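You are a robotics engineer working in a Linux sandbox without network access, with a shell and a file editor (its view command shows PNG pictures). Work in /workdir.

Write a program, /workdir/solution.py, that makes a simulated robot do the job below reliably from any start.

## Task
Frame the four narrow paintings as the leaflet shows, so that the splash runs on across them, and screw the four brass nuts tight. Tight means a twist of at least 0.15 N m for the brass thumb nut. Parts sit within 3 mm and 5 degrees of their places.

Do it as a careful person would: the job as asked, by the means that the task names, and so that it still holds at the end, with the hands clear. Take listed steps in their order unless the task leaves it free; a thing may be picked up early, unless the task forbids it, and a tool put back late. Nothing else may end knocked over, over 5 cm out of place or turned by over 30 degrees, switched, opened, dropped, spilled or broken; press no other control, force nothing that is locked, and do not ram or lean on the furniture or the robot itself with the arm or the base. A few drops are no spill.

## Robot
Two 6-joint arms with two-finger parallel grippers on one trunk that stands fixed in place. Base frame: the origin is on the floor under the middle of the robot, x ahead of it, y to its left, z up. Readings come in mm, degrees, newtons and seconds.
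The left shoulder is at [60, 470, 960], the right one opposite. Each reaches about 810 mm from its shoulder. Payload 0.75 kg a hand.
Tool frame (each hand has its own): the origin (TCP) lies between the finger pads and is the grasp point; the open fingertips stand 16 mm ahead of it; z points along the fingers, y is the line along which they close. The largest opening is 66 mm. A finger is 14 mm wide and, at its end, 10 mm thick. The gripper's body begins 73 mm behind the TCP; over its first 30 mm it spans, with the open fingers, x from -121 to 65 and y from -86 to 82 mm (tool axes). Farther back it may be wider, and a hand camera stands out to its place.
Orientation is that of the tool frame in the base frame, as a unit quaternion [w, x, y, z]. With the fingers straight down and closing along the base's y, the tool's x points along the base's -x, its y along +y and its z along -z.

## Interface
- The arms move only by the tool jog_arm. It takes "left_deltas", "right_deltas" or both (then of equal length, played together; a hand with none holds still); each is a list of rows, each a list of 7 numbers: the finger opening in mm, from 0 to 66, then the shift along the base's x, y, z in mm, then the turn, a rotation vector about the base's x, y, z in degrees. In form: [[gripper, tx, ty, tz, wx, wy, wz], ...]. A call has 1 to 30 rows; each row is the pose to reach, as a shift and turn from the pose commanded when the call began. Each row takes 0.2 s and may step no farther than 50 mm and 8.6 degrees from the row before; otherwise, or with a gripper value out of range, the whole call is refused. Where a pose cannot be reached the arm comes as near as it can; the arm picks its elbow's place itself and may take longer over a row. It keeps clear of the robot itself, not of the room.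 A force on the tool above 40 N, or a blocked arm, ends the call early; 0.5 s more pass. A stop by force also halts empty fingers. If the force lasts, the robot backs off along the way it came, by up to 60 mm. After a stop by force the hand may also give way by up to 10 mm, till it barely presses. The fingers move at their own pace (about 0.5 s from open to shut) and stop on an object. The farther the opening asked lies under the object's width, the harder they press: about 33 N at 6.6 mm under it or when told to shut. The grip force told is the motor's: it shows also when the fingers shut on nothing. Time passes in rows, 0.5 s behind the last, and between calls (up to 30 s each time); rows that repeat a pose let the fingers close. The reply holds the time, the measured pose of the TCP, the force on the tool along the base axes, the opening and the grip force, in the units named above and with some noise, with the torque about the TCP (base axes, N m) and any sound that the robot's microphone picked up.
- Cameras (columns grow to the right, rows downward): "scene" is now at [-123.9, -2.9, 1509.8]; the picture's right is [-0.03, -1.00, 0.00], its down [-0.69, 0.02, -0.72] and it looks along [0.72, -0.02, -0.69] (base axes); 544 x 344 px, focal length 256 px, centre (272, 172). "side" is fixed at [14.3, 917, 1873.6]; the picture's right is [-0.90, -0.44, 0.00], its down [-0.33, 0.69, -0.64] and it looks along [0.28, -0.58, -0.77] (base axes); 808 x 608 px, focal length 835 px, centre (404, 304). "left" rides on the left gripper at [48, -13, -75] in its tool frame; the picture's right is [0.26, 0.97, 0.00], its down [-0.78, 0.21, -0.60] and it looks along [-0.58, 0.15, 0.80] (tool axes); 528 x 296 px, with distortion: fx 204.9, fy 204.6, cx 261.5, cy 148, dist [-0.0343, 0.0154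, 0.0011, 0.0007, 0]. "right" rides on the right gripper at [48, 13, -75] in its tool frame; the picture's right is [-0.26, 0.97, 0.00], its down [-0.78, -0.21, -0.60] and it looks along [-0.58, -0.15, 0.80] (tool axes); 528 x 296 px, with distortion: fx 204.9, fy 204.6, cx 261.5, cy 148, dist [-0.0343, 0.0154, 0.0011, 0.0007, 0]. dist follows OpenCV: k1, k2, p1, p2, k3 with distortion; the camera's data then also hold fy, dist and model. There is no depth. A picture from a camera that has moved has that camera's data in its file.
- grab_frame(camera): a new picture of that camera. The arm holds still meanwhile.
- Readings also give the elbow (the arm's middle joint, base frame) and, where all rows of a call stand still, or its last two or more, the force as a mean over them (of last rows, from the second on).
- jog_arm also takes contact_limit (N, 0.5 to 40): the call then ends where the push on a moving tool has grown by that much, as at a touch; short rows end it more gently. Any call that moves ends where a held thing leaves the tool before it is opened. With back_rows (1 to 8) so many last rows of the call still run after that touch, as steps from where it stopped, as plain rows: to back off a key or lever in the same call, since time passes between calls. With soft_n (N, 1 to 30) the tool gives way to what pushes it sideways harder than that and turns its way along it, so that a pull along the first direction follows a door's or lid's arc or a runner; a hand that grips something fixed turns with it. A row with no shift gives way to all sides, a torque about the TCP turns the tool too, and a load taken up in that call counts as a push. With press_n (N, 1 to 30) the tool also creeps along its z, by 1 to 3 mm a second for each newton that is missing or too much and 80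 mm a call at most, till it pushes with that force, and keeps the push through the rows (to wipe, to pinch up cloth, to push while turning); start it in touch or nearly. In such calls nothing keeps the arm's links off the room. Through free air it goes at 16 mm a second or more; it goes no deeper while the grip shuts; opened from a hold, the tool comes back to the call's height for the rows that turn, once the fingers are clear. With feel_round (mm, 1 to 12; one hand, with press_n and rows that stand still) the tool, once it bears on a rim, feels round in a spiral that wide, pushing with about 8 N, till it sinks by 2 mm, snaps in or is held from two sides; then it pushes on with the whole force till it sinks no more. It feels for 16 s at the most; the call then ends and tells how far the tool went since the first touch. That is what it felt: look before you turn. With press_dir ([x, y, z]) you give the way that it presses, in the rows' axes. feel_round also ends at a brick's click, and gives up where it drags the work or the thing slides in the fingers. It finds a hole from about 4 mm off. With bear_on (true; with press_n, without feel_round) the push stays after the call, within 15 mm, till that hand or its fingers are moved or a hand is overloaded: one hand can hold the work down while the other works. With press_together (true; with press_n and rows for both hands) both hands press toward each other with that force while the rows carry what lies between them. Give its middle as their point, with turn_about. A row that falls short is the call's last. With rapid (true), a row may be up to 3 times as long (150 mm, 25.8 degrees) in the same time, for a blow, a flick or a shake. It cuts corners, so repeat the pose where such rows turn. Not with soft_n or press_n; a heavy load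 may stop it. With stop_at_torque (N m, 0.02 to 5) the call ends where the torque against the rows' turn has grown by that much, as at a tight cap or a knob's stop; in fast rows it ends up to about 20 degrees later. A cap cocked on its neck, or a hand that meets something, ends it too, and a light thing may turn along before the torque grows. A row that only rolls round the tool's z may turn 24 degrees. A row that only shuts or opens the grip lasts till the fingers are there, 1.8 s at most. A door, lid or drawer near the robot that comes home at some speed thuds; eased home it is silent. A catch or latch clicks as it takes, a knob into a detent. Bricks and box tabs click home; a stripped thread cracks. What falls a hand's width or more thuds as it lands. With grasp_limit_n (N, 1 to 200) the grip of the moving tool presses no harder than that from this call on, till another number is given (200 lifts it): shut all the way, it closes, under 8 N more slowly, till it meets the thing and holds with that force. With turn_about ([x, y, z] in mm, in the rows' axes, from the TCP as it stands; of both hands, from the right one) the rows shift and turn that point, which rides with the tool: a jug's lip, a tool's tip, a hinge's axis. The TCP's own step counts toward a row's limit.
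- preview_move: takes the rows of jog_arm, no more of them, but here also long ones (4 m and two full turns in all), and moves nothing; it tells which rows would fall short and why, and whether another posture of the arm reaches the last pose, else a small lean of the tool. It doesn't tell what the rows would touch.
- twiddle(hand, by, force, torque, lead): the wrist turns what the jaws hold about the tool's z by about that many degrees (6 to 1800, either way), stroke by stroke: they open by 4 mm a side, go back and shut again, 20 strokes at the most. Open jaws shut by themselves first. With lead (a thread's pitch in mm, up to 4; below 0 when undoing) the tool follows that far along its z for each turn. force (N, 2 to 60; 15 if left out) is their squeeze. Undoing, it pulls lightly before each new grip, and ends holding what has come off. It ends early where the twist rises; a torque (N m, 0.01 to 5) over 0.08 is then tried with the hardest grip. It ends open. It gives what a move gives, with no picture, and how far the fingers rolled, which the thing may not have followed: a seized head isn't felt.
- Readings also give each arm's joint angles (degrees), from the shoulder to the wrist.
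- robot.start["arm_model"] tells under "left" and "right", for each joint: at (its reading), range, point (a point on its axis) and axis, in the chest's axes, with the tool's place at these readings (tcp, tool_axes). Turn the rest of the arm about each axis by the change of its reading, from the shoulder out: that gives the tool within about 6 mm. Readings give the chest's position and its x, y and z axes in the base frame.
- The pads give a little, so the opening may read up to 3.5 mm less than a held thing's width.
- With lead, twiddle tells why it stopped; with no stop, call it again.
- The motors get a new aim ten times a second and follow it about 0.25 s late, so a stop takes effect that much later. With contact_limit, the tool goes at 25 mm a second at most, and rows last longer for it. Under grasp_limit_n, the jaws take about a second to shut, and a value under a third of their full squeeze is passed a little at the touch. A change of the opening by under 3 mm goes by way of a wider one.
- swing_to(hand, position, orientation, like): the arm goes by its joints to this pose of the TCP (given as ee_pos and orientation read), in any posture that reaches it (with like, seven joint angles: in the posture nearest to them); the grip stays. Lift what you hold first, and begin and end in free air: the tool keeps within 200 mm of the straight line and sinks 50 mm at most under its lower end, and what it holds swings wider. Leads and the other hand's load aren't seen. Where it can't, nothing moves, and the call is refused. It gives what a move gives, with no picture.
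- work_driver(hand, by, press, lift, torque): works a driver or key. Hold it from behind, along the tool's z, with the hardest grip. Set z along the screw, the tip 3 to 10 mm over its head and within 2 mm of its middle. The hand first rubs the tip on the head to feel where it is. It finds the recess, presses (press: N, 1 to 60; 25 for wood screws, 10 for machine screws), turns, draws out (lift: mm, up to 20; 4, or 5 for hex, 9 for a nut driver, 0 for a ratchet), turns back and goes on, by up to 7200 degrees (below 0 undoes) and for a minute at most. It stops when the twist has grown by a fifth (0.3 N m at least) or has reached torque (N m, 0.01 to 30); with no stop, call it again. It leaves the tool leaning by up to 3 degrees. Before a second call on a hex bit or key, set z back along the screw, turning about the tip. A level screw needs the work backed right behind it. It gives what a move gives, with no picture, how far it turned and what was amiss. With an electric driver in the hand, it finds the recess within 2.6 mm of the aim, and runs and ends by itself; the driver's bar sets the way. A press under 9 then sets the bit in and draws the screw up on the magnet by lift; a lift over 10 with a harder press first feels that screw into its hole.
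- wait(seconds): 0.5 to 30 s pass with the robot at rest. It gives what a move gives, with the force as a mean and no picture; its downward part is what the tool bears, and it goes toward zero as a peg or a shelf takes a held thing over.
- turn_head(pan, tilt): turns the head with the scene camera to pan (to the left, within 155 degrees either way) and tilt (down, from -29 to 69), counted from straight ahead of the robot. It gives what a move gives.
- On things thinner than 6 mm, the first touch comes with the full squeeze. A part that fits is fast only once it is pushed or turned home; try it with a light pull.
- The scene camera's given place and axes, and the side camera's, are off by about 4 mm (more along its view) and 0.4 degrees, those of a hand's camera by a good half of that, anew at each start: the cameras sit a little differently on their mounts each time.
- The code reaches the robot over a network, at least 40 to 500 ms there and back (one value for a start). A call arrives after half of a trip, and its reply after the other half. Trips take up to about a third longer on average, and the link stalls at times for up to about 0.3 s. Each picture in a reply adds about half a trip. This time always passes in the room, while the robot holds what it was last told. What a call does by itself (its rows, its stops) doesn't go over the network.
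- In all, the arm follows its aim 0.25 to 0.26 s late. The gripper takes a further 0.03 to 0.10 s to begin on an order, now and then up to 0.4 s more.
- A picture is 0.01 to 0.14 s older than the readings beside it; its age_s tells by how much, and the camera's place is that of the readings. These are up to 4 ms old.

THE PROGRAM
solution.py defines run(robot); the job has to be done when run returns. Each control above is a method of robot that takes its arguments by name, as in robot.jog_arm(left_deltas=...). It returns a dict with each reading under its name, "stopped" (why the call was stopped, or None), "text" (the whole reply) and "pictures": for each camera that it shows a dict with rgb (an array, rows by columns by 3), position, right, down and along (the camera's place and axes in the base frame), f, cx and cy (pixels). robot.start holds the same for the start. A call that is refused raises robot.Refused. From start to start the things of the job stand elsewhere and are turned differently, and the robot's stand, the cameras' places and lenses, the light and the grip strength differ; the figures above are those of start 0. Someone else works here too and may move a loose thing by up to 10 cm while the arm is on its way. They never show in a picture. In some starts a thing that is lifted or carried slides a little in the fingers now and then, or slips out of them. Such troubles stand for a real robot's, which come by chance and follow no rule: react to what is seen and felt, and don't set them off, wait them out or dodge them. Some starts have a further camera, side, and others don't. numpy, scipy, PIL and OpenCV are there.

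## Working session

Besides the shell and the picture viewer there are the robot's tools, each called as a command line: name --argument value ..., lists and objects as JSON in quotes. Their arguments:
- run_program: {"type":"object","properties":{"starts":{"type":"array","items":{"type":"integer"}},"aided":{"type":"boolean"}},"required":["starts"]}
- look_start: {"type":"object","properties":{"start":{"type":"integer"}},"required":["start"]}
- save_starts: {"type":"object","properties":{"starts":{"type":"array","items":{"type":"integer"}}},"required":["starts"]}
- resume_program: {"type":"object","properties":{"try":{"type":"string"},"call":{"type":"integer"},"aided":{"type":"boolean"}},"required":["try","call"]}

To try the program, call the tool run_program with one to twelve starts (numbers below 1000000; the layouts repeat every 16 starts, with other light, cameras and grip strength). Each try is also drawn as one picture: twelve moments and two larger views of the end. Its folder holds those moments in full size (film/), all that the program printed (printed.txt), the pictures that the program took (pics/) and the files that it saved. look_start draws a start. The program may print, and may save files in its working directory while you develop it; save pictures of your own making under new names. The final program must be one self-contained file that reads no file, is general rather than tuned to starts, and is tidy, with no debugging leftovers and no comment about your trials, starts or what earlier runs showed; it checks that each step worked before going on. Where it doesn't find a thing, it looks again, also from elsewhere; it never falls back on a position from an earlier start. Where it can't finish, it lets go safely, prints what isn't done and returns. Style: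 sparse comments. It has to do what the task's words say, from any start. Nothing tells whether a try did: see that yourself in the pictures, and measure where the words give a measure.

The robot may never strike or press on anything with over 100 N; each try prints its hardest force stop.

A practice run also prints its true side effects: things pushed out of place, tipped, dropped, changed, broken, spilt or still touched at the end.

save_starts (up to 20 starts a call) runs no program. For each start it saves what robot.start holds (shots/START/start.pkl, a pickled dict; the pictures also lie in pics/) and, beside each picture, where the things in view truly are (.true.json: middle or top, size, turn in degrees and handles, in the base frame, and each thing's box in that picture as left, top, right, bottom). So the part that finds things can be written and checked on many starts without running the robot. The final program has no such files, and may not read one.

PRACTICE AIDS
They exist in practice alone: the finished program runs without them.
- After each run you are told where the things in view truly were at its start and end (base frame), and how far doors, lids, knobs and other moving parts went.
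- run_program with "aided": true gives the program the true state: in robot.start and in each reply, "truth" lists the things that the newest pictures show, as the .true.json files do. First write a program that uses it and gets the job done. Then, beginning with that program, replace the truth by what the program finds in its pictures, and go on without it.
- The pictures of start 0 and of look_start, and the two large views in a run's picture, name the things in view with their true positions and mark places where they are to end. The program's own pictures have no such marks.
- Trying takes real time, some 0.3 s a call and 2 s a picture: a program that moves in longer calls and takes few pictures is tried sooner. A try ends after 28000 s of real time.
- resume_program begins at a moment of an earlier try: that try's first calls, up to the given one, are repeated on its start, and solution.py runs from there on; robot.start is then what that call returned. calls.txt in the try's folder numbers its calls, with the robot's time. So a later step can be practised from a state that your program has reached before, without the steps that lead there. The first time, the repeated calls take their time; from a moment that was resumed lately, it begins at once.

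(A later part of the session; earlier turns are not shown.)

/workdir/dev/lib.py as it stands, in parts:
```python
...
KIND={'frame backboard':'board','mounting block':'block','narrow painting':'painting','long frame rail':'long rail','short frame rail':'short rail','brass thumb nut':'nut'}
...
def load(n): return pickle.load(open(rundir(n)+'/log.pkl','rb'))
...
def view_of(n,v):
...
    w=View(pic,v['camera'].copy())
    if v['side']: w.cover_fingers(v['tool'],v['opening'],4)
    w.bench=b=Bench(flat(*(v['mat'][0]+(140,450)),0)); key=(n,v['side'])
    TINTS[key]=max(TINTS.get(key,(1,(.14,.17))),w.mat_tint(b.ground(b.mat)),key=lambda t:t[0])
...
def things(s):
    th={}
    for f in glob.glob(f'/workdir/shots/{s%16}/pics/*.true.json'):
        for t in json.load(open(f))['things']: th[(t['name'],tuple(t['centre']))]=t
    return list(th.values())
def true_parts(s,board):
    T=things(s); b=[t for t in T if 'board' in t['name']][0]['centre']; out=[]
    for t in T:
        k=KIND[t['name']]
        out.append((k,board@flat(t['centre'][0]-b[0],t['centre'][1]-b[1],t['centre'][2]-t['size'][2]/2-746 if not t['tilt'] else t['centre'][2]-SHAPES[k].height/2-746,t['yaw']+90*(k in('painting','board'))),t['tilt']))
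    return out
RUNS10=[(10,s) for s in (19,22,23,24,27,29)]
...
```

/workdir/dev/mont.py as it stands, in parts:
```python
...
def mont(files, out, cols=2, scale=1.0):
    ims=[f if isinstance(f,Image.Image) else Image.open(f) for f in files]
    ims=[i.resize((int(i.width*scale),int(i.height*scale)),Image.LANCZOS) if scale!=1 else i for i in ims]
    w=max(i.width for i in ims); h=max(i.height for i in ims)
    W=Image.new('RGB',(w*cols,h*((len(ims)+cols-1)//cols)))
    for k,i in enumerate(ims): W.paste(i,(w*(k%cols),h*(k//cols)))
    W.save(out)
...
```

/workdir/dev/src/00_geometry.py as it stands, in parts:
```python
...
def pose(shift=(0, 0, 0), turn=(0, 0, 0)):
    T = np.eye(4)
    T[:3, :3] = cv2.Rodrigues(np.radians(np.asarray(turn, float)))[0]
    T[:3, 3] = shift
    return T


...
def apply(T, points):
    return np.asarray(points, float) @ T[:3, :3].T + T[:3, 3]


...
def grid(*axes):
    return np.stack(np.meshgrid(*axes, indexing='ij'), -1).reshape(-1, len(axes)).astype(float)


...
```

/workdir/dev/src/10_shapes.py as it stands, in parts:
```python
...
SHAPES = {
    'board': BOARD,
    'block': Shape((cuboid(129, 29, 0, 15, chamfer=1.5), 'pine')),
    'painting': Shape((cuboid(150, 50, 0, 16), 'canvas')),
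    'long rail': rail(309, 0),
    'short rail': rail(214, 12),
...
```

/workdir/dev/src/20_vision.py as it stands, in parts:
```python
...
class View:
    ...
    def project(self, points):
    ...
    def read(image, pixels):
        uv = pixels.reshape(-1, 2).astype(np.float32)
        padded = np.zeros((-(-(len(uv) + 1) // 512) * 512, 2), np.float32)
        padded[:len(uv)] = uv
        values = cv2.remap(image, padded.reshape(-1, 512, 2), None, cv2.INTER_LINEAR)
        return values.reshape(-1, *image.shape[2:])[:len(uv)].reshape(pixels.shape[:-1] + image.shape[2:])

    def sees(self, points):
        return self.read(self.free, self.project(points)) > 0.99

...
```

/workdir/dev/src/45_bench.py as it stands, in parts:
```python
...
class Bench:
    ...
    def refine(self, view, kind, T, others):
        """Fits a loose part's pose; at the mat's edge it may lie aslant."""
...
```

```bash
cd /workdir && cat dev/src/45_bench.py dev/src/60_job.py dev/hooks.py dev/build.sh; cut -c1-150 dev/src/25_splash.py | head -70
```

```text
# ---------------------------------------------------------------- the workbench

class Bench:
    """The mat and the standing leaflet, which lie round the place where the board is at first."""

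    def __init__(self, board):
        self.origin = flat(*board[:2, 3], 0)
        self.mat = board[:2, 3] + np.array([(-140, -450), (230, 450)])
        self.area = board[:2, 3] + np.array([(-140, -660), (400, 660)])
        self.leaflet = apply(self.origin, [(x, y, z) for x, z in ((249, 741), (396, 1005), (440, 741))
                                           for y in (-212, 212)])

    def inside_mat(self, points):
        """How far the points are inside the mat's edge."""
        return -distance_to(self.mat[None], np.asarray(points)[:, :2])

    def height(self, points):
        return np.where(self.inside_mat(points) > 0, MAT_TOP, TABLE_TOP)

    def ground(self, corners, step=8):
        points = grid(np.arange(*corners[:, 0], step), np.arange(*corners[:, 1], step))
        return np.c_[points, self.height(points)]

    def from_leaflet(self, points):
        planes = ConvexHull(self.leaflet).equations
        return (points @ planes[:, :3].T + planes[:, 3]).max(1)

    def candidates(self, view, kind, area, taken, count):
        """Places in the area that look like a part of the kind: (score, kind, pose)."""
        shape = SHAPES[kind]
        centres = self.ground(area, 3 if kind == 'nut' else 6)
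        tops = centres + (0, 0, shape.height)
        colour = view.read(view.colours[shape.colours[0]], view.project(tops))
        centres = centres[((colour > 0.5) | ~view.sees(tops)) & (self.from_leaflet(centres) > 5)]
        for other, U in taken:
            centres = centres[plan_distance(other, U, centres) > shape.width / 2 - 6]
        if not len(centres):
            return
        yaws = np.arange(0, 1 if kind == 'nut' else 180, 900 / shape.length)
        scores = np.array([rate(view, kind, np.c_[centres, np.full(len(centres), yaw)], 8) for yaw in yaws])
        places, scores = np.c_[centres, yaws[scores.argmax(0)]], scores.max(0)
        for _ in range(count + 5):
            if scores.max() < 0.2:
                return
            best, turn = places[scores.argmax()], 300 / shape.length
            scores[np.linalg.norm(places[:, :2] - best[:2], axis=1) < max(shape.width * 0.7, 18)] = 0
            place, score = climb(view, kind, best, [(2.5, turn), (1.2, turn / 2)], 5 if view.eye[2] > 1200 else 3)
            yield score, kind, flat(*place)

    def detect(self, view, counts, area, taken=()):
        """Up to counts[kind] parts of each kind, clear of each other and of the taken (kind, pose)."""
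        found = []
        for group in (['painting'], ['long rail', 'short rail', 'block'], ['nut']):
            offers = [offer for kind in group if counts.get(kind)
                      for offer in self.candidates(view, kind, area, list(taken) + found, counts[kind])]
            for score, kind, T in sorted(offers, key=lambda offer: -offer[0]):
                if (score > 0.36 and sum(k == kind for k, _ in found) < counts[kind]
                        and all(apart(kind, T, *rival) > -6 for rival in list(taken) + found)):
                    found.append((kind, T))
        return found

    def refine(self, view, kind, T, others):
        """Fits a loose part's pose; at the mat's edge it may lie aslant."""
        inside = self.inside_mat(apply(T, plan_points(kind)))
        lean = 0.3 if inside.min() > 4 or inside.max() < -4 else 1
        tilts = np.minimum(lean ** 3 * 350 / np.array([SHAPES[kind].width, SHAPES[kind].length]), 8) + 0.2
        return fit(view, [(SHAPES[kind], np.eye(4))], T, [4, 4, 3.5 * lean, *tilts, 0.01 if kind == 'nut' else 3],
                   (6, 4, 2, 2), others)


# ---------------------------------------------------------------- the job

class Job:
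    def __init__(self, robot):
        self.robot = robot
        self.arms = [Arm(robot, side) for side in ('left', 'right')]
        self.board = None
        self.bench = Bench(flat(450, 0, 0))
        self.tints = {}

    # ------------------------------------------------------------ looking

    def sorted_colours(self, view, camera):
        seen = view.mat_tint(self.bench.ground(self.bench.mat))
        self.tints[camera] = max(self.tints.get(camera, (1, (0.14, 0.17))), seen, key=lambda t: t[0])
        view.sort_colours(self.tints[camera][1], self.bench.ground(self.bench.area))
        return view

    def look(self, arm, margin=4):
        return self.sorted_colours(arm.look(margin), arm.side)

    def overview(self):
        return self.sorted_colours(View(self.robot.grab_frame(camera='scene')['pictures']['scene']), 'scene')

    def rest_pose(self, arm):
        return flat(250, 570 * arm.sign, 960) @ DOWN

    def find_board(self, view):
        places = grid(np.arange(300, 620, 15), span(300, 15), [MAT_TOP], np.arange(-90, 90, 10))
        best = places[rate(view, 'board', places, 18).argmax()]
        place, score = climb(view, 'board', best, [(6, 4), (3, 2), (1.5, 1)], 7)
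        found = fit(view, [(BOARD, np.eye(4))], flat(*place), [5, 5, 0.1, 0.01, 0.01, 2], (2, 2))
        if score < 0.5 or found.match < 0.4:
            raise Trouble('the backboard was not found')
        return levelled(found.pose)

    def calibrate(self, arm):
        calibration, count = Calibration(arm, self.board), 0
        arm.move(flat(400, 430 * arm.sign, 900, -60 * arm.sign) @ DOWN)
        calibration.add_fingers(self.look(arm, margin=None))
        for yaw, lean, distance in SIGHTINGS:
            target = apply(self.board, (0, 40 * arm.sign, 0))
            T = sighting(arm, target, yaw * arm.sign, (lean[0] * arm.sign, lean[1]), distance)
            if arm.reaches(T):
                arm.move(T)
                count += calibration.add_board(self.look(arm), first=not count)
        if count < 4 or calibration.spread > 2:
            raise Trouble(f'the {arm.side} arm could not be calibrated')
        arm.move(self.rest_pose(arm))

    def prepare(self):
        for arm in self.arms:
            arm.swing(self.rest_pose(arm))
        self.robot.turn_head(pan=0, tilt=50)
        self.board = self.find_board(self.overview())
        self.bench = Bench(self.board)
        for arm in self.arms:
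            self.calibrate(arm)


# ======== dev hooks (not part of the final program)
import pickle, time, traceback
np.set_printoptions(precision=2, suppress=True, linewidth=200)
LOG = []
def note(*a):
    with open('notes.txt', 'a') as f: print('[%d %.0f]' % (SPY.n, SPY.t), *a, file=f)
class Spy:
    def __init__(s, robot): s.robot, s.start, s.Refused, s.n, s.t, s.truth, s.pic = robot, robot.start, robot.Refused, 0, 0, {}, None
    def __getattr__(s, name):
        def call(**kw):
            r = getattr(s.robot, name)(**kw); s.n += 1; s.t = r.get('time', s.t)
            if name == 'grab_frame': s.pic = r['pictures'][kw['camera']]; s.truth = r.get('truth')
            else: LOG.append((s.n, name, kw, {k: v for k, v in r.items() if k not in ('pictures', 'truth')}))
            if r.get('stopped') or 'out of reach' in r.get('text', ''): note('STOP', name, r.get('stopped'), r['text'][:200])
            return r
        return call
def wrap(owner, name, after):
    old = owner[name] if isinstance(owner, dict) else getattr(owner, name)
    def new(*a, **k):
        r = old(*a, **k); after(r, *a, **k); return r
    owner.__setitem__(name, new) if isinstance(owner, dict) else setattr(owner, name, new)
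VIEWS = []
def keep(view, job, arm=None, margin=4):
    view.n = SPY.n
    VIEWS.append(dict(n=SPY.n, pic={k: v for k, v in SPY.pic.items() if k != 'rgb'}, camera=view.camera.copy(), truth=SPY.truth, side=arm and arm.side,
                      tool=arm and arm.tool, opening=arm and arm.opening, q=arm and arm.q, mat=job.bench.mat, tint=job.tints[arm.side if arm else 'scene'][1], board=job.board, tag=getattr(job, 'tag', None),
                      parts=[(p.kind, p.pose.copy(), p.state) for p in getattr(job, 'parts', [])]))
wrap(Job, 'look', keep); wrap(Job, 'overview', keep)
FITS = []
def keepfit(r, view, members, guess, sigma, radii=None, others=()):
    names = {id(v): k for k, v in SHAPES.items()}
    FITS.append(dict(n=SPY.n, members=[(names.get(id(s), 'tip'), p) for s, p in members], guess=guess, sigma=sigma, radii=radii, pose=r.pose, camera=view.camera.copy(),
                     others=[(names.get(id(s), 'tip'), p) for s, p in others], match=r.match, seen=r.seen))
    note('  fit', names.get(id(members[0][0]), 'tip'), 'match %.2f seen %d' % (r.match, r.seen), 'd', gap(guess, r.pose))
wrap(globals(), 'fit', keepfit)
wrap(Job, 'calibrate', lambda r, job, arm: note('cal', arm.side, arm.error))
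wrap(Calibration, 'add', lambda r, c, t: note('  spread %.2f' % c.spread))
MOVES = []
wrap(Arm, 'move', lambda r, arm, *p, **k: MOVES.append(dict(n=SPY.n, side=arm.side, goal=p[-1], got=arm.tool, want=arm.joints(p[-1]), q=arm.q)))
def dev_run(robot, body):
    global SPY
    SPY = Spy(robot); t = time.time()
    try: body(SPY)
    except Exception: note(traceback.format_exc()); print(traceback.format_exc()[-200:])
    finally:
        pickle.dump(dict(log=LOG, views=VIEWS, fits=FITS, moves=MOVES), open('log.pkl', 'wb'))
        print('calls', SPY.n, 'sim %.0f real %.0f' % (SPY.t, time.time() - t))
#!/bin/bash
# build.sh            -> final program;  build.sh X.py -> dev build with hooks and dev/X.py
cd /workdir
if [ -z "$1" ]; then cat dev/src/*.py > solution.py; else cat dev/src/*.py dev/hooks.py dev/$1 > solution.py; fi
python -m py_compile solution.py && wc -l solution.py
# The leaflet's picture from above, one block for each painting: white, black (#), gold (O), mixed.
SPLASH = """
    .... .... ..o. ooOO
    .... .... ..Oo OoOx
    .... .... .ooO x:OO
    .... ...o xxoO ooOO
    .... ...: xxxO o.oo
    .::. oo.: #xx: o...
    :##x ##:: .xx. o...
    .### ##xx ooO. ....
    :o## ##:x x... ....
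    #:## ##:: :... ....
    x:## ##:. .... ....
    :xo: ##:. .... ....
"""
PAINTS = {'.': (1, 1, 1), ':': (0.62, 0.62, 0.63), '#': (0.25, 0.25, 0.27),
          'o': (0.95, 0.87, 0.66), 'O': (0.9, 0.74, 0.33), 'x': (0.6, 0.52, 0.3)}
PANELS = np.array([[PAINTS[c] for c in row] for row in SPLASH.split()]).reshape(12, 4, 4, 3).swapaxes(0, 1)


def panel_misfit(view, T):
    """How unlike each panel the painting at T looks: as it lies, and turned round."""
    points = apply(T, grid(np.linspace(72, -72, 36), np.linspace(22, -22, 12), [16]))
    rgb, seen = view.read(view.smooth, view.project(points)), view.sees(points)
    white = np.median(rgb[rgb[:, 2] >= np.percentile(rgb[:, 2], 75)], 0)
    cells = (rgb / white).reshape(12, 3, 4, 3, 3).mean((1, 3))
    seen = seen.reshape(12, 3, 4, 3).all((1, 3))
    return np.transpose([(np.square(PANELS[:, ::way, ::way] - cells).sum(3) * seen).sum((1, 2)) for way in (1, -1)])
```

```bash
cd /workdir; cat dev/lib.py; cat dev/p_data.py
```

```text
import glob,pickle,json,sys,os
from PIL import Image
exec(''.join(open(f).read() for f in sorted(glob.glob('/workdir/dev/src/*.py'))))
np.set_printoptions(precision=2,suppress=True,linewidth=200)
sys.path.insert(0,'/workdir/dev'); from mont import mont
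KIND={'frame backboard':'board','mounting block':'block','narrow painting':'painting','long frame rail':'long rail','short frame rail':'short rail','brass thumb nut':'nut'}
def rundir(n): return '/workdir/runs/%03d_start%d'%n
def load(n): return pickle.load(open(rundir(n)+'/log.pkl','rb'))
TINTS={}
def view_of(n,v):
    pic=dict(v['pic']); pic['rgb']=np.array(Image.open(picfile(n,v['n'])).convert('RGB'))
    w=View(pic,v['camera'].copy())
    if v['side']: w.cover_fingers(v['tool'],v['opening'],4)
    w.bench=b=Bench(flat(*(v['mat'][0]+(140,450)),0)); key=(n,v['side'])
    TINTS[key]=max(TINTS.get(key,(1,(.14,.17))),w.mat_tint(b.ground(b.mat)),key=lambda t:t[0])
    w.sort_colours(v.get('tint',TINTS[key][1]),b.ground(b.area)); return w
def draw(w,items,scale=2,gamma=.8):
    a=cv2.resize((255*(w.rgb/255)**gamma).astype(np.uint8),None,fx=scale,fy=scale,interpolation=cv2.INTER_CUBIC)
    for kind,T,col in items:
        sh=SHAPES.get(kind,FINGERTIP)
        for k,e in sh.outline(apply(inv(T),w.eye)):
            P=apply(T,e[:,:3])
            for u in w.project(P[w.sees(P)]): cv2.circle(a,tuple(int(x) for x in np.round((u+.5)*scale-.5)),0 if scale<2 else 1,col,-1)
    return Image.fromarray(a)
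def things(s):
    th={}
    for f in glob.glob(f'/workdir/shots/{s%16}/pics/*.true.json'):
        for t in json.load(open(f))['things']: th[(t['name'],tuple(t['centre']))]=t
    return list(th.values())
def true_parts(s,board):
    T=things(s); b=[t for t in T if 'board' in t['name']][0]['centre']; out=[]
    for t in T:
        k=KIND[t['name']]
        out.append((k,board@flat(t['centre'][0]-b[0],t['centre'][1]-b[1],t['centre'][2]-t['size'][2]/2-746 if not t['tilt'] else t['centre'][2]-SHAPES[k].height/2-746,t['yaw']+90*(k in('painting','board'))),t['tilt']))
    return out
RUNS10=[(10,s) for s in (19,22,23,24,27,29)]
class Ax:
    C=dict(k=(0,0,0),c=(0,190,190),y=(200,170,0),r=(255,0,0),m=(255,0,255),b=(0,0,255),g=(0,160,0))
    def __init__(s,xr,yr,w=520,h=400,step=(.2,.2)):
        s.a=np.full((h,w,3),255,np.uint8); s.xr,s.yr,s.w,s.h=xr,yr,w,h
        for x in np.arange(np.ceil(xr[0]/step[0])*step[0],xr[1],step[0]): u=s.uv(x,0)[0]; cv2.line(s.a,(u,0),(u,h),(215,)*3); cv2.putText(s.a,'%g'%round(x,3),(u,h-3),0,.35,(0,0,0))
        for y in np.arange(np.ceil(yr[0]/step[1])*step[1],yr[1],step[1]): v=s.uv(0,y)[1]; cv2.line(s.a,(0,v),(w,v),(215,)*3); cv2.putText(s.a,'%g'%round(y,3),(0,v),0,.35,(0,0,0))
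    def uv(s,x,y): return int((x-s.xr[0])/(s.xr[1]-s.xr[0])*s.w),int((s.yr[1]-y)/(s.yr[1]-s.yr[0])*s.h)
    def plot(s,X,Y,c='k',r=1):
        for x,y in zip(X,Y): cv2.circle(s.a,s.uv(x,y),r,s.C[c],-1)
    def im(s): return Image.fromarray(s.a)

def picfile(n,call):
    grabs=[int(l.split()[0]) for l in open(rundir(n)+'/calls.txt') if 'grab_frame' in l]
    files=sorted((f for f in glob.glob(rundir(n)+'/pics/*.png') if not os.path.basename(f).startswith('000')),key=lambda f:int(os.path.basename(f).split('_')[0]))
    assert len(files)==len(grabs),(len(files),len(grabs))
    return files[grabs.index(call)]
KIND={'frame backboard':'board','mounting block':'block','narrow painting':'painting','long frame rail':'long rail','short frame rail':'short rail','brass thumb nut':'nut'}
def body(robot):
    job = Job(robot); job.prepare(); job.overview()
    T = robot.truth; T = T['things'] if isinstance(T, dict) else T
    note([(t['name'], t['centre']) for t in T if 'board' in t['name']], job.board[:3,3])
    for arm in job.arms:
        for i, t in enumerate(sorted(T, key=lambda t: t['centre'][0])):
            k = KIND[t['name']]; c = t['centre']
            if k == 'board' or (c[1] > 0) != (arm.sign > 0): continue
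            yaw = t['yaw'] + 90 * (k == 'painting')
            if k == 'nut': yaw = 40 * i
            c = [c[0], c[1], t['foot_top_z'][1]]
            opts = [arm.within_reach(flat(*c, yaw + f) @ DOWN @ pose((25, 0, -100))) for f in (0, 180)]
            opts = sorted([o for o in opts if arm.reaches(o)], key=lambda o: abs(arm.joints(o)[5]))
            if not opts: continue
            arm.grip = min(66, SHAPES[k].width + 18); job.tag = (k, 'look')
            arm.move(opts[0]); job.look(arm)
            if i % 3 == 0:
                job.tag = (k, 'low'); arm.move(arm.within_reach(opts[0] @ pose((-25, 0, 68)))); job.look(arm); arm.move(opts[0])
        arm.move(job.rest_pose(arm))
    job.overview()
def run(robot): dev_run(robot, body)
```

View /workdir/start0/pics/000_scene.png

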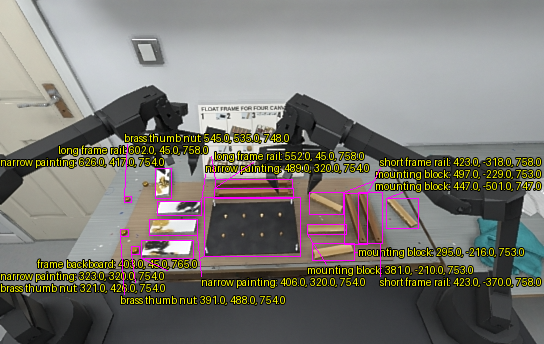

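View /workdir/start0/pics/000_side.png

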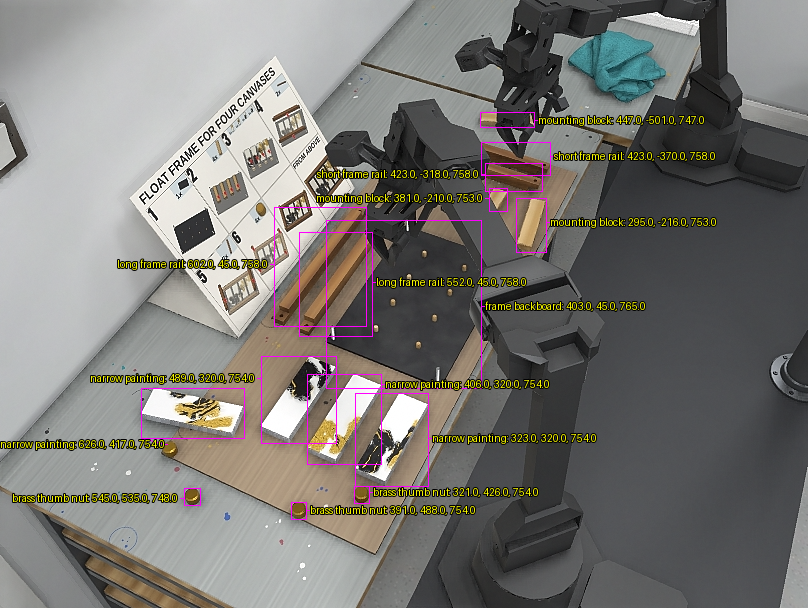

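```bash
cd /workdir && ls runs shots | head -80; cat > /tmp/l.py <<'E'
exec(open('/workdir/dev/lib.py').read())
for s in range(16):
    T=things(s); b=[t for t in T if 'board' in t['name']][0]
    print(s,'board',b['centre'],b['yaw'])
    print('   ',' '.join('%s(%d,%d,%d%s)'%(KIND[t['name']][:2] if KIND[t['name']]!='block' else 'B',t['centre'][0],t['centre'][1],t['yaw'],(' t%d'%t['tilt']) if t['tilt'] else '') for t in sorted(T,key=lambda t:t['name']) if 'board' not in t['name']))
E
python /tmp/l.py
```

```text
runs:
002_start0
003_start0
004_start0
005_start1
006_start2
007_start0
008_start0
009_start0
009_start1
009_start2
010_start19
010_start22
010_start23
010_start24
010_start27
010_start29

shots:
0
1
10
11
12
13
14
15
2
3
4
5
6
7
8
9
0 board [403.0, 45.0, 765.0] -90.0
    nu(321,426,-93) nu(391,488,-97) nu(545,535,-91) lo(552,45,-90) lo(602,45,-90) B(295,-216,-82) B(381,-210,-90) B(447,-501,19) B(497,-229,-126) pa(489,320,0) pa(323,320,-180) pa(626,417,103) pa(406,320,0) sh(423,-318,0) sh(423,-370,0)
1 board [403.0, -5.0, 765.0] -90.0
    nu(629,415,-162) nu(419,471,-59) nu(369,470,47) lo(552,-5,-90) lo(602,-5,-90) B(313,-260,-90) B(428,-320,2) B(459,-510,-121 t3) B(584,-256,119) pa(489,270,0) pa(301,248,-12) pa(630,299,-152) pa(406,270,0) sh(423,-368,0) sh(423,-420,0)
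2 board [403.0, -5.0, 765.0] -90.0
    nu(366,507,110) nu(561,253,95) nu(379,454,-13 t22) lo(552,-5,-90) lo(602,-5,-90) B(348,-528,-135) B(322,-255,-49) B(490,-237,-117) B(618,-277,163) pa(595,405,-86) pa(299,280,-171) pa(642,317,-90 t4) pa(393,244,-171) sh(423,-368,0) sh(423,-420,0)
3 board [403.0, -55.0, 765.0] -90.0
    nu(638,350,-55 t31) nu(548,450,67) nu(554,360,154) lo(552,-55,-90) lo(602,-55,-90) B(313,-310,-90) B(381,-310,-90) B(449,-310,-90) B(597,-308,67) pa(489,220,0) pa(323,220,-180) pa(629,216,-106) pa(410,445,-8 t3) sh(423,-418,0) sh(364,-485,-170)
4 board [403.0, -5.0, 765.0] -90.0
    nu(566,176,170) nu(614,244,31) nu(271,426,42) lo(552,-5,-90) lo(602,-5,-90) B(313,-260,-90) B(356,-243,91) B(528,-244,65) B(482,-529,-160) pa(489,270,0) pa(323,270,-180) pa(654,362,77 t3) pa(406,270,0) sh(423,-368,0) sh(423,-420,0)
5 board [403.0, -5.0, 765.0] -90.0
    nu(606,433,-135) nu(557,375,34) nu(332,483,-139) lo(552,-5,-90) lo(602,-5,-90) B(332,-284,162) B(562,-292,38) B(449,-260,-90) B(399,-534,-42) pa(556,264,-30) pa(323,270,-180) pa(483,450,-176 t4) pa(406,270,0) sh(423,-368,0) sh(423,-420,0)
6 board [403.0, -5.0, 765.0] -90.0
    nu(426,382,-45) nu(414,522,58) nu(489,452,81 t24) lo(552,-5,-90) lo(602,-5,-90) B(313,-260,-90) B(381,-260,-90) B(449,-260,-90) B(545,-246,-170) pa(489,270,0) pa(323,270,-180) pa(574,260,6) pa(406,270,0) sh(423,-368,0) sh(365,-465,172 t12)
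7 board [403.0, -55.0, 765.0] -90.0
    nu(739,263,-7) nu(592,136,116) nu(508,362,165) lo(543,111,88) lo(602,-55,-90) B(313,-310,-90) B(411,-318,-48) B(392,-582,-32) B(599,-342,59) pa(489,220,0) pa(323,220,-180) pa(484,462,121) pa(406,220,0) sh(423,-418,0) sh(423,-470,0)
8 board [403.0, -105.0, 765.0] -90.0
    nu(567,96,178) nu(346,401,67) nu(302,389,-53) lo(552,-105,-90) lo(602,-105,-90) B(313,-360,-90) B(381,-382,-73) B(449,-360,-90) B(426,-635,150) pa(475,376,-11 t3) pa(323,170,-180) pa(624,214,-17) pa(441,203,-12) sh(581,-372,18) sh(423,-520,0)
9 board [403.0, -5.0, 765.0] -90.0
    nu(345,445,178) nu(423,521,-54) nu(367,394,-45) lo(552,-5,-90) lo(602,-5,-90) B(313,-260,-90) B(381,-260,-90) B(512,-247,170) B(571,-371,87) pa(489,270,0) pa(323,270,-180) pa(560,367,4) pa(406,270,0) sh(423,-368,0) sh(374,-466,-163 t8)
10 board [403.0, -5.0, 765.0] -90.0
    nu(334,528,-80) nu(362,485,-74) nu(588,489,-136) lo(552,-5,-90) lo(602,-5,-90) B(313,-260,-90) B(430,-246,98) B(612,-285,-92) B(517,-260,-90) pa(655,334,-167 t5) pa(323,270,-180) pa(572,270,-180) pa(442,315,-56) sh(376,-526,174) sh(475,-393,24)
11 board [403.0, 95.0, 765.0] -90.0
    nu(338,578,165) nu(482,585,147) nu(641,343,88 t23) lo(552,95,-90) lo(602,95,-90) B(313,-160,-90) B(381,-160,-90) B(449,-160,-90) B(548,-144,-122) pa(489,370,0) pa(324,392,175) pa(572,370,180) pa(406,370,0) sh(423,-268,0) sh(429,-366,-14 t9)
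12 board [403.0, -105.0, 765.0] -90.0
    nu(287,319,-18) nu(360,281,-38) nu(420,283,13) lo(552,-105,-90) lo(602,-105,-90) B(469,-597,176) B(325,-373,-19) B(449,-360,-90) B(563,-378,53) pa(555,401,-69) pa(323,170,-180) pa(533,183,13) pa(406,170,0) sh(423,-468,0) sh(423,-520,0)
13 board [453.0, 45.0, 765.0] -90.0
    nu(666,447,-106) nu(475,482,122) nu(382,365,-64) lo(602,45,-90) lo(652,45,-90) B(388,-180,-36) B(647,-201,-110) B(499,-210,-90) B(567,-210,-90) pa(539,320,0) pa(576,531,5 t3) pa(661,342,128) pa(456,320,0) sh(473,-318,0) sh(414,-449,64 t3)
14 board [403.0, -5.0, 765.0] -90.0
    nu(306,406,-113) nu(330,500,125) nu(461,452,-5 t24) lo(552,-5,-90) lo(602,-5,-90) B(313,-260,-90) B(381,-260,-90) B(474,-282,11) B(498,-508,21) pa(489,270,0) pa(323,270,-180) pa(597,340,-154) pa(406,270,0) sh(423,-368,0) sh(423,-420,0)
15 board [403.0, 45.0, 765.0] -90.0
    nu(394,568,-158) nu(442,545,-143) nu(342,537,172) lo(552,45,-90) lo(602,45,-90) B(313,-210,-90) B(381,-210,-90) B(582,-198,-105) B(517,-210,-90) pa(688,364,7) pa(323,320,-180) pa(529,312,71) pa(406,320,0) sh(423,-318,0) sh(453,-386,1)
```

```bash
cd /workdir && mkdir -p pics && cat > /tmp/h.py <<'E'
exec(open('/workdir/dev/lib.py').read())
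ims=[]
for n in RUNS10[:3]:
    L=load(n)
    for v in L['views']:
        if v['tag'] and v['side'] and v['tag'][0] in('short rail','long rail') and v['tag'][1]=='look':
            w=view_of(n,v); k=v['tag'][0]
            c=[T for kk,T,t in true_parts(n[1],v['board']) if kk==k]
            T=min(c,key=lambda T:np.linalg.norm(T[:2,3]-v['tool'][:2,3]))
            f=w.bench.refine(w,k,T,[])
            for s in(-1,1):
                h=24 if k=='short rail' else 12
                C=f.pose@pose((s*(SHAPES[k].length/2-10),0,h))
                if not w.sees(C[None,:3,3])[0]: continue
                P=apply(C,grid(np.linspace(-15,15,150),np.linspace(-15,15,150),[0]))
                a=w.read(w.rgb,w.project(P)).reshape(150,150,3)
                print(n,k,s,'dist %.0f'%np.linalg.norm(C[:3,3]-w.eye),'%.2f'%f.match)
                ims.append(Image.fromarray((255*(a/255)**.7).astype(np.uint8)))
mont(ims[:16],'/workdir/pics/m.png',8,1)
E
rm -f pics/m.png; python /tmp/h.py; cat dev/mont.py
```

```text
(10, 19) short rail -1 dist 253 1.00
(10, 19) short rail 1 dist 256 1.00
(10, 19) long rail -1 dist 321 0.98
(10, 19) long rail -1 dist 335 0.99
(10, 23) long rail -1 dist 291 0.99
(10, 23) short rail 1 dist 250 0.99
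(10, 23) short rail 1 dist 250 1.00
(10, 23) long rail -1 dist 346 0.98
import sys
from PIL import Image
def mont(files, out, cols=2, scale=1.0):
    ims=[f if isinstance(f,Image.Image) else Image.open(f) for f in files]
    ims=[i.resize((int(i.width*scale),int(i.height*scale)),Image.LANCZOS) if scale!=1 else i for i in ims]
    w=max(i.width for i in ims); h=max(i.height for i in ims)
    W=Image.new('RGB',(w*cols,h*((len(ims)+cols-1)//cols)))
    for k,i in enumerate(ims): W.paste(i,(w*(k%cols),h*(k//cols)))
    W.save(out)
if __name__=='__main__':
    mont(sys.argv[4:], sys.argv[1], int(sys.argv[2]), float(sys.argv[3]))
```

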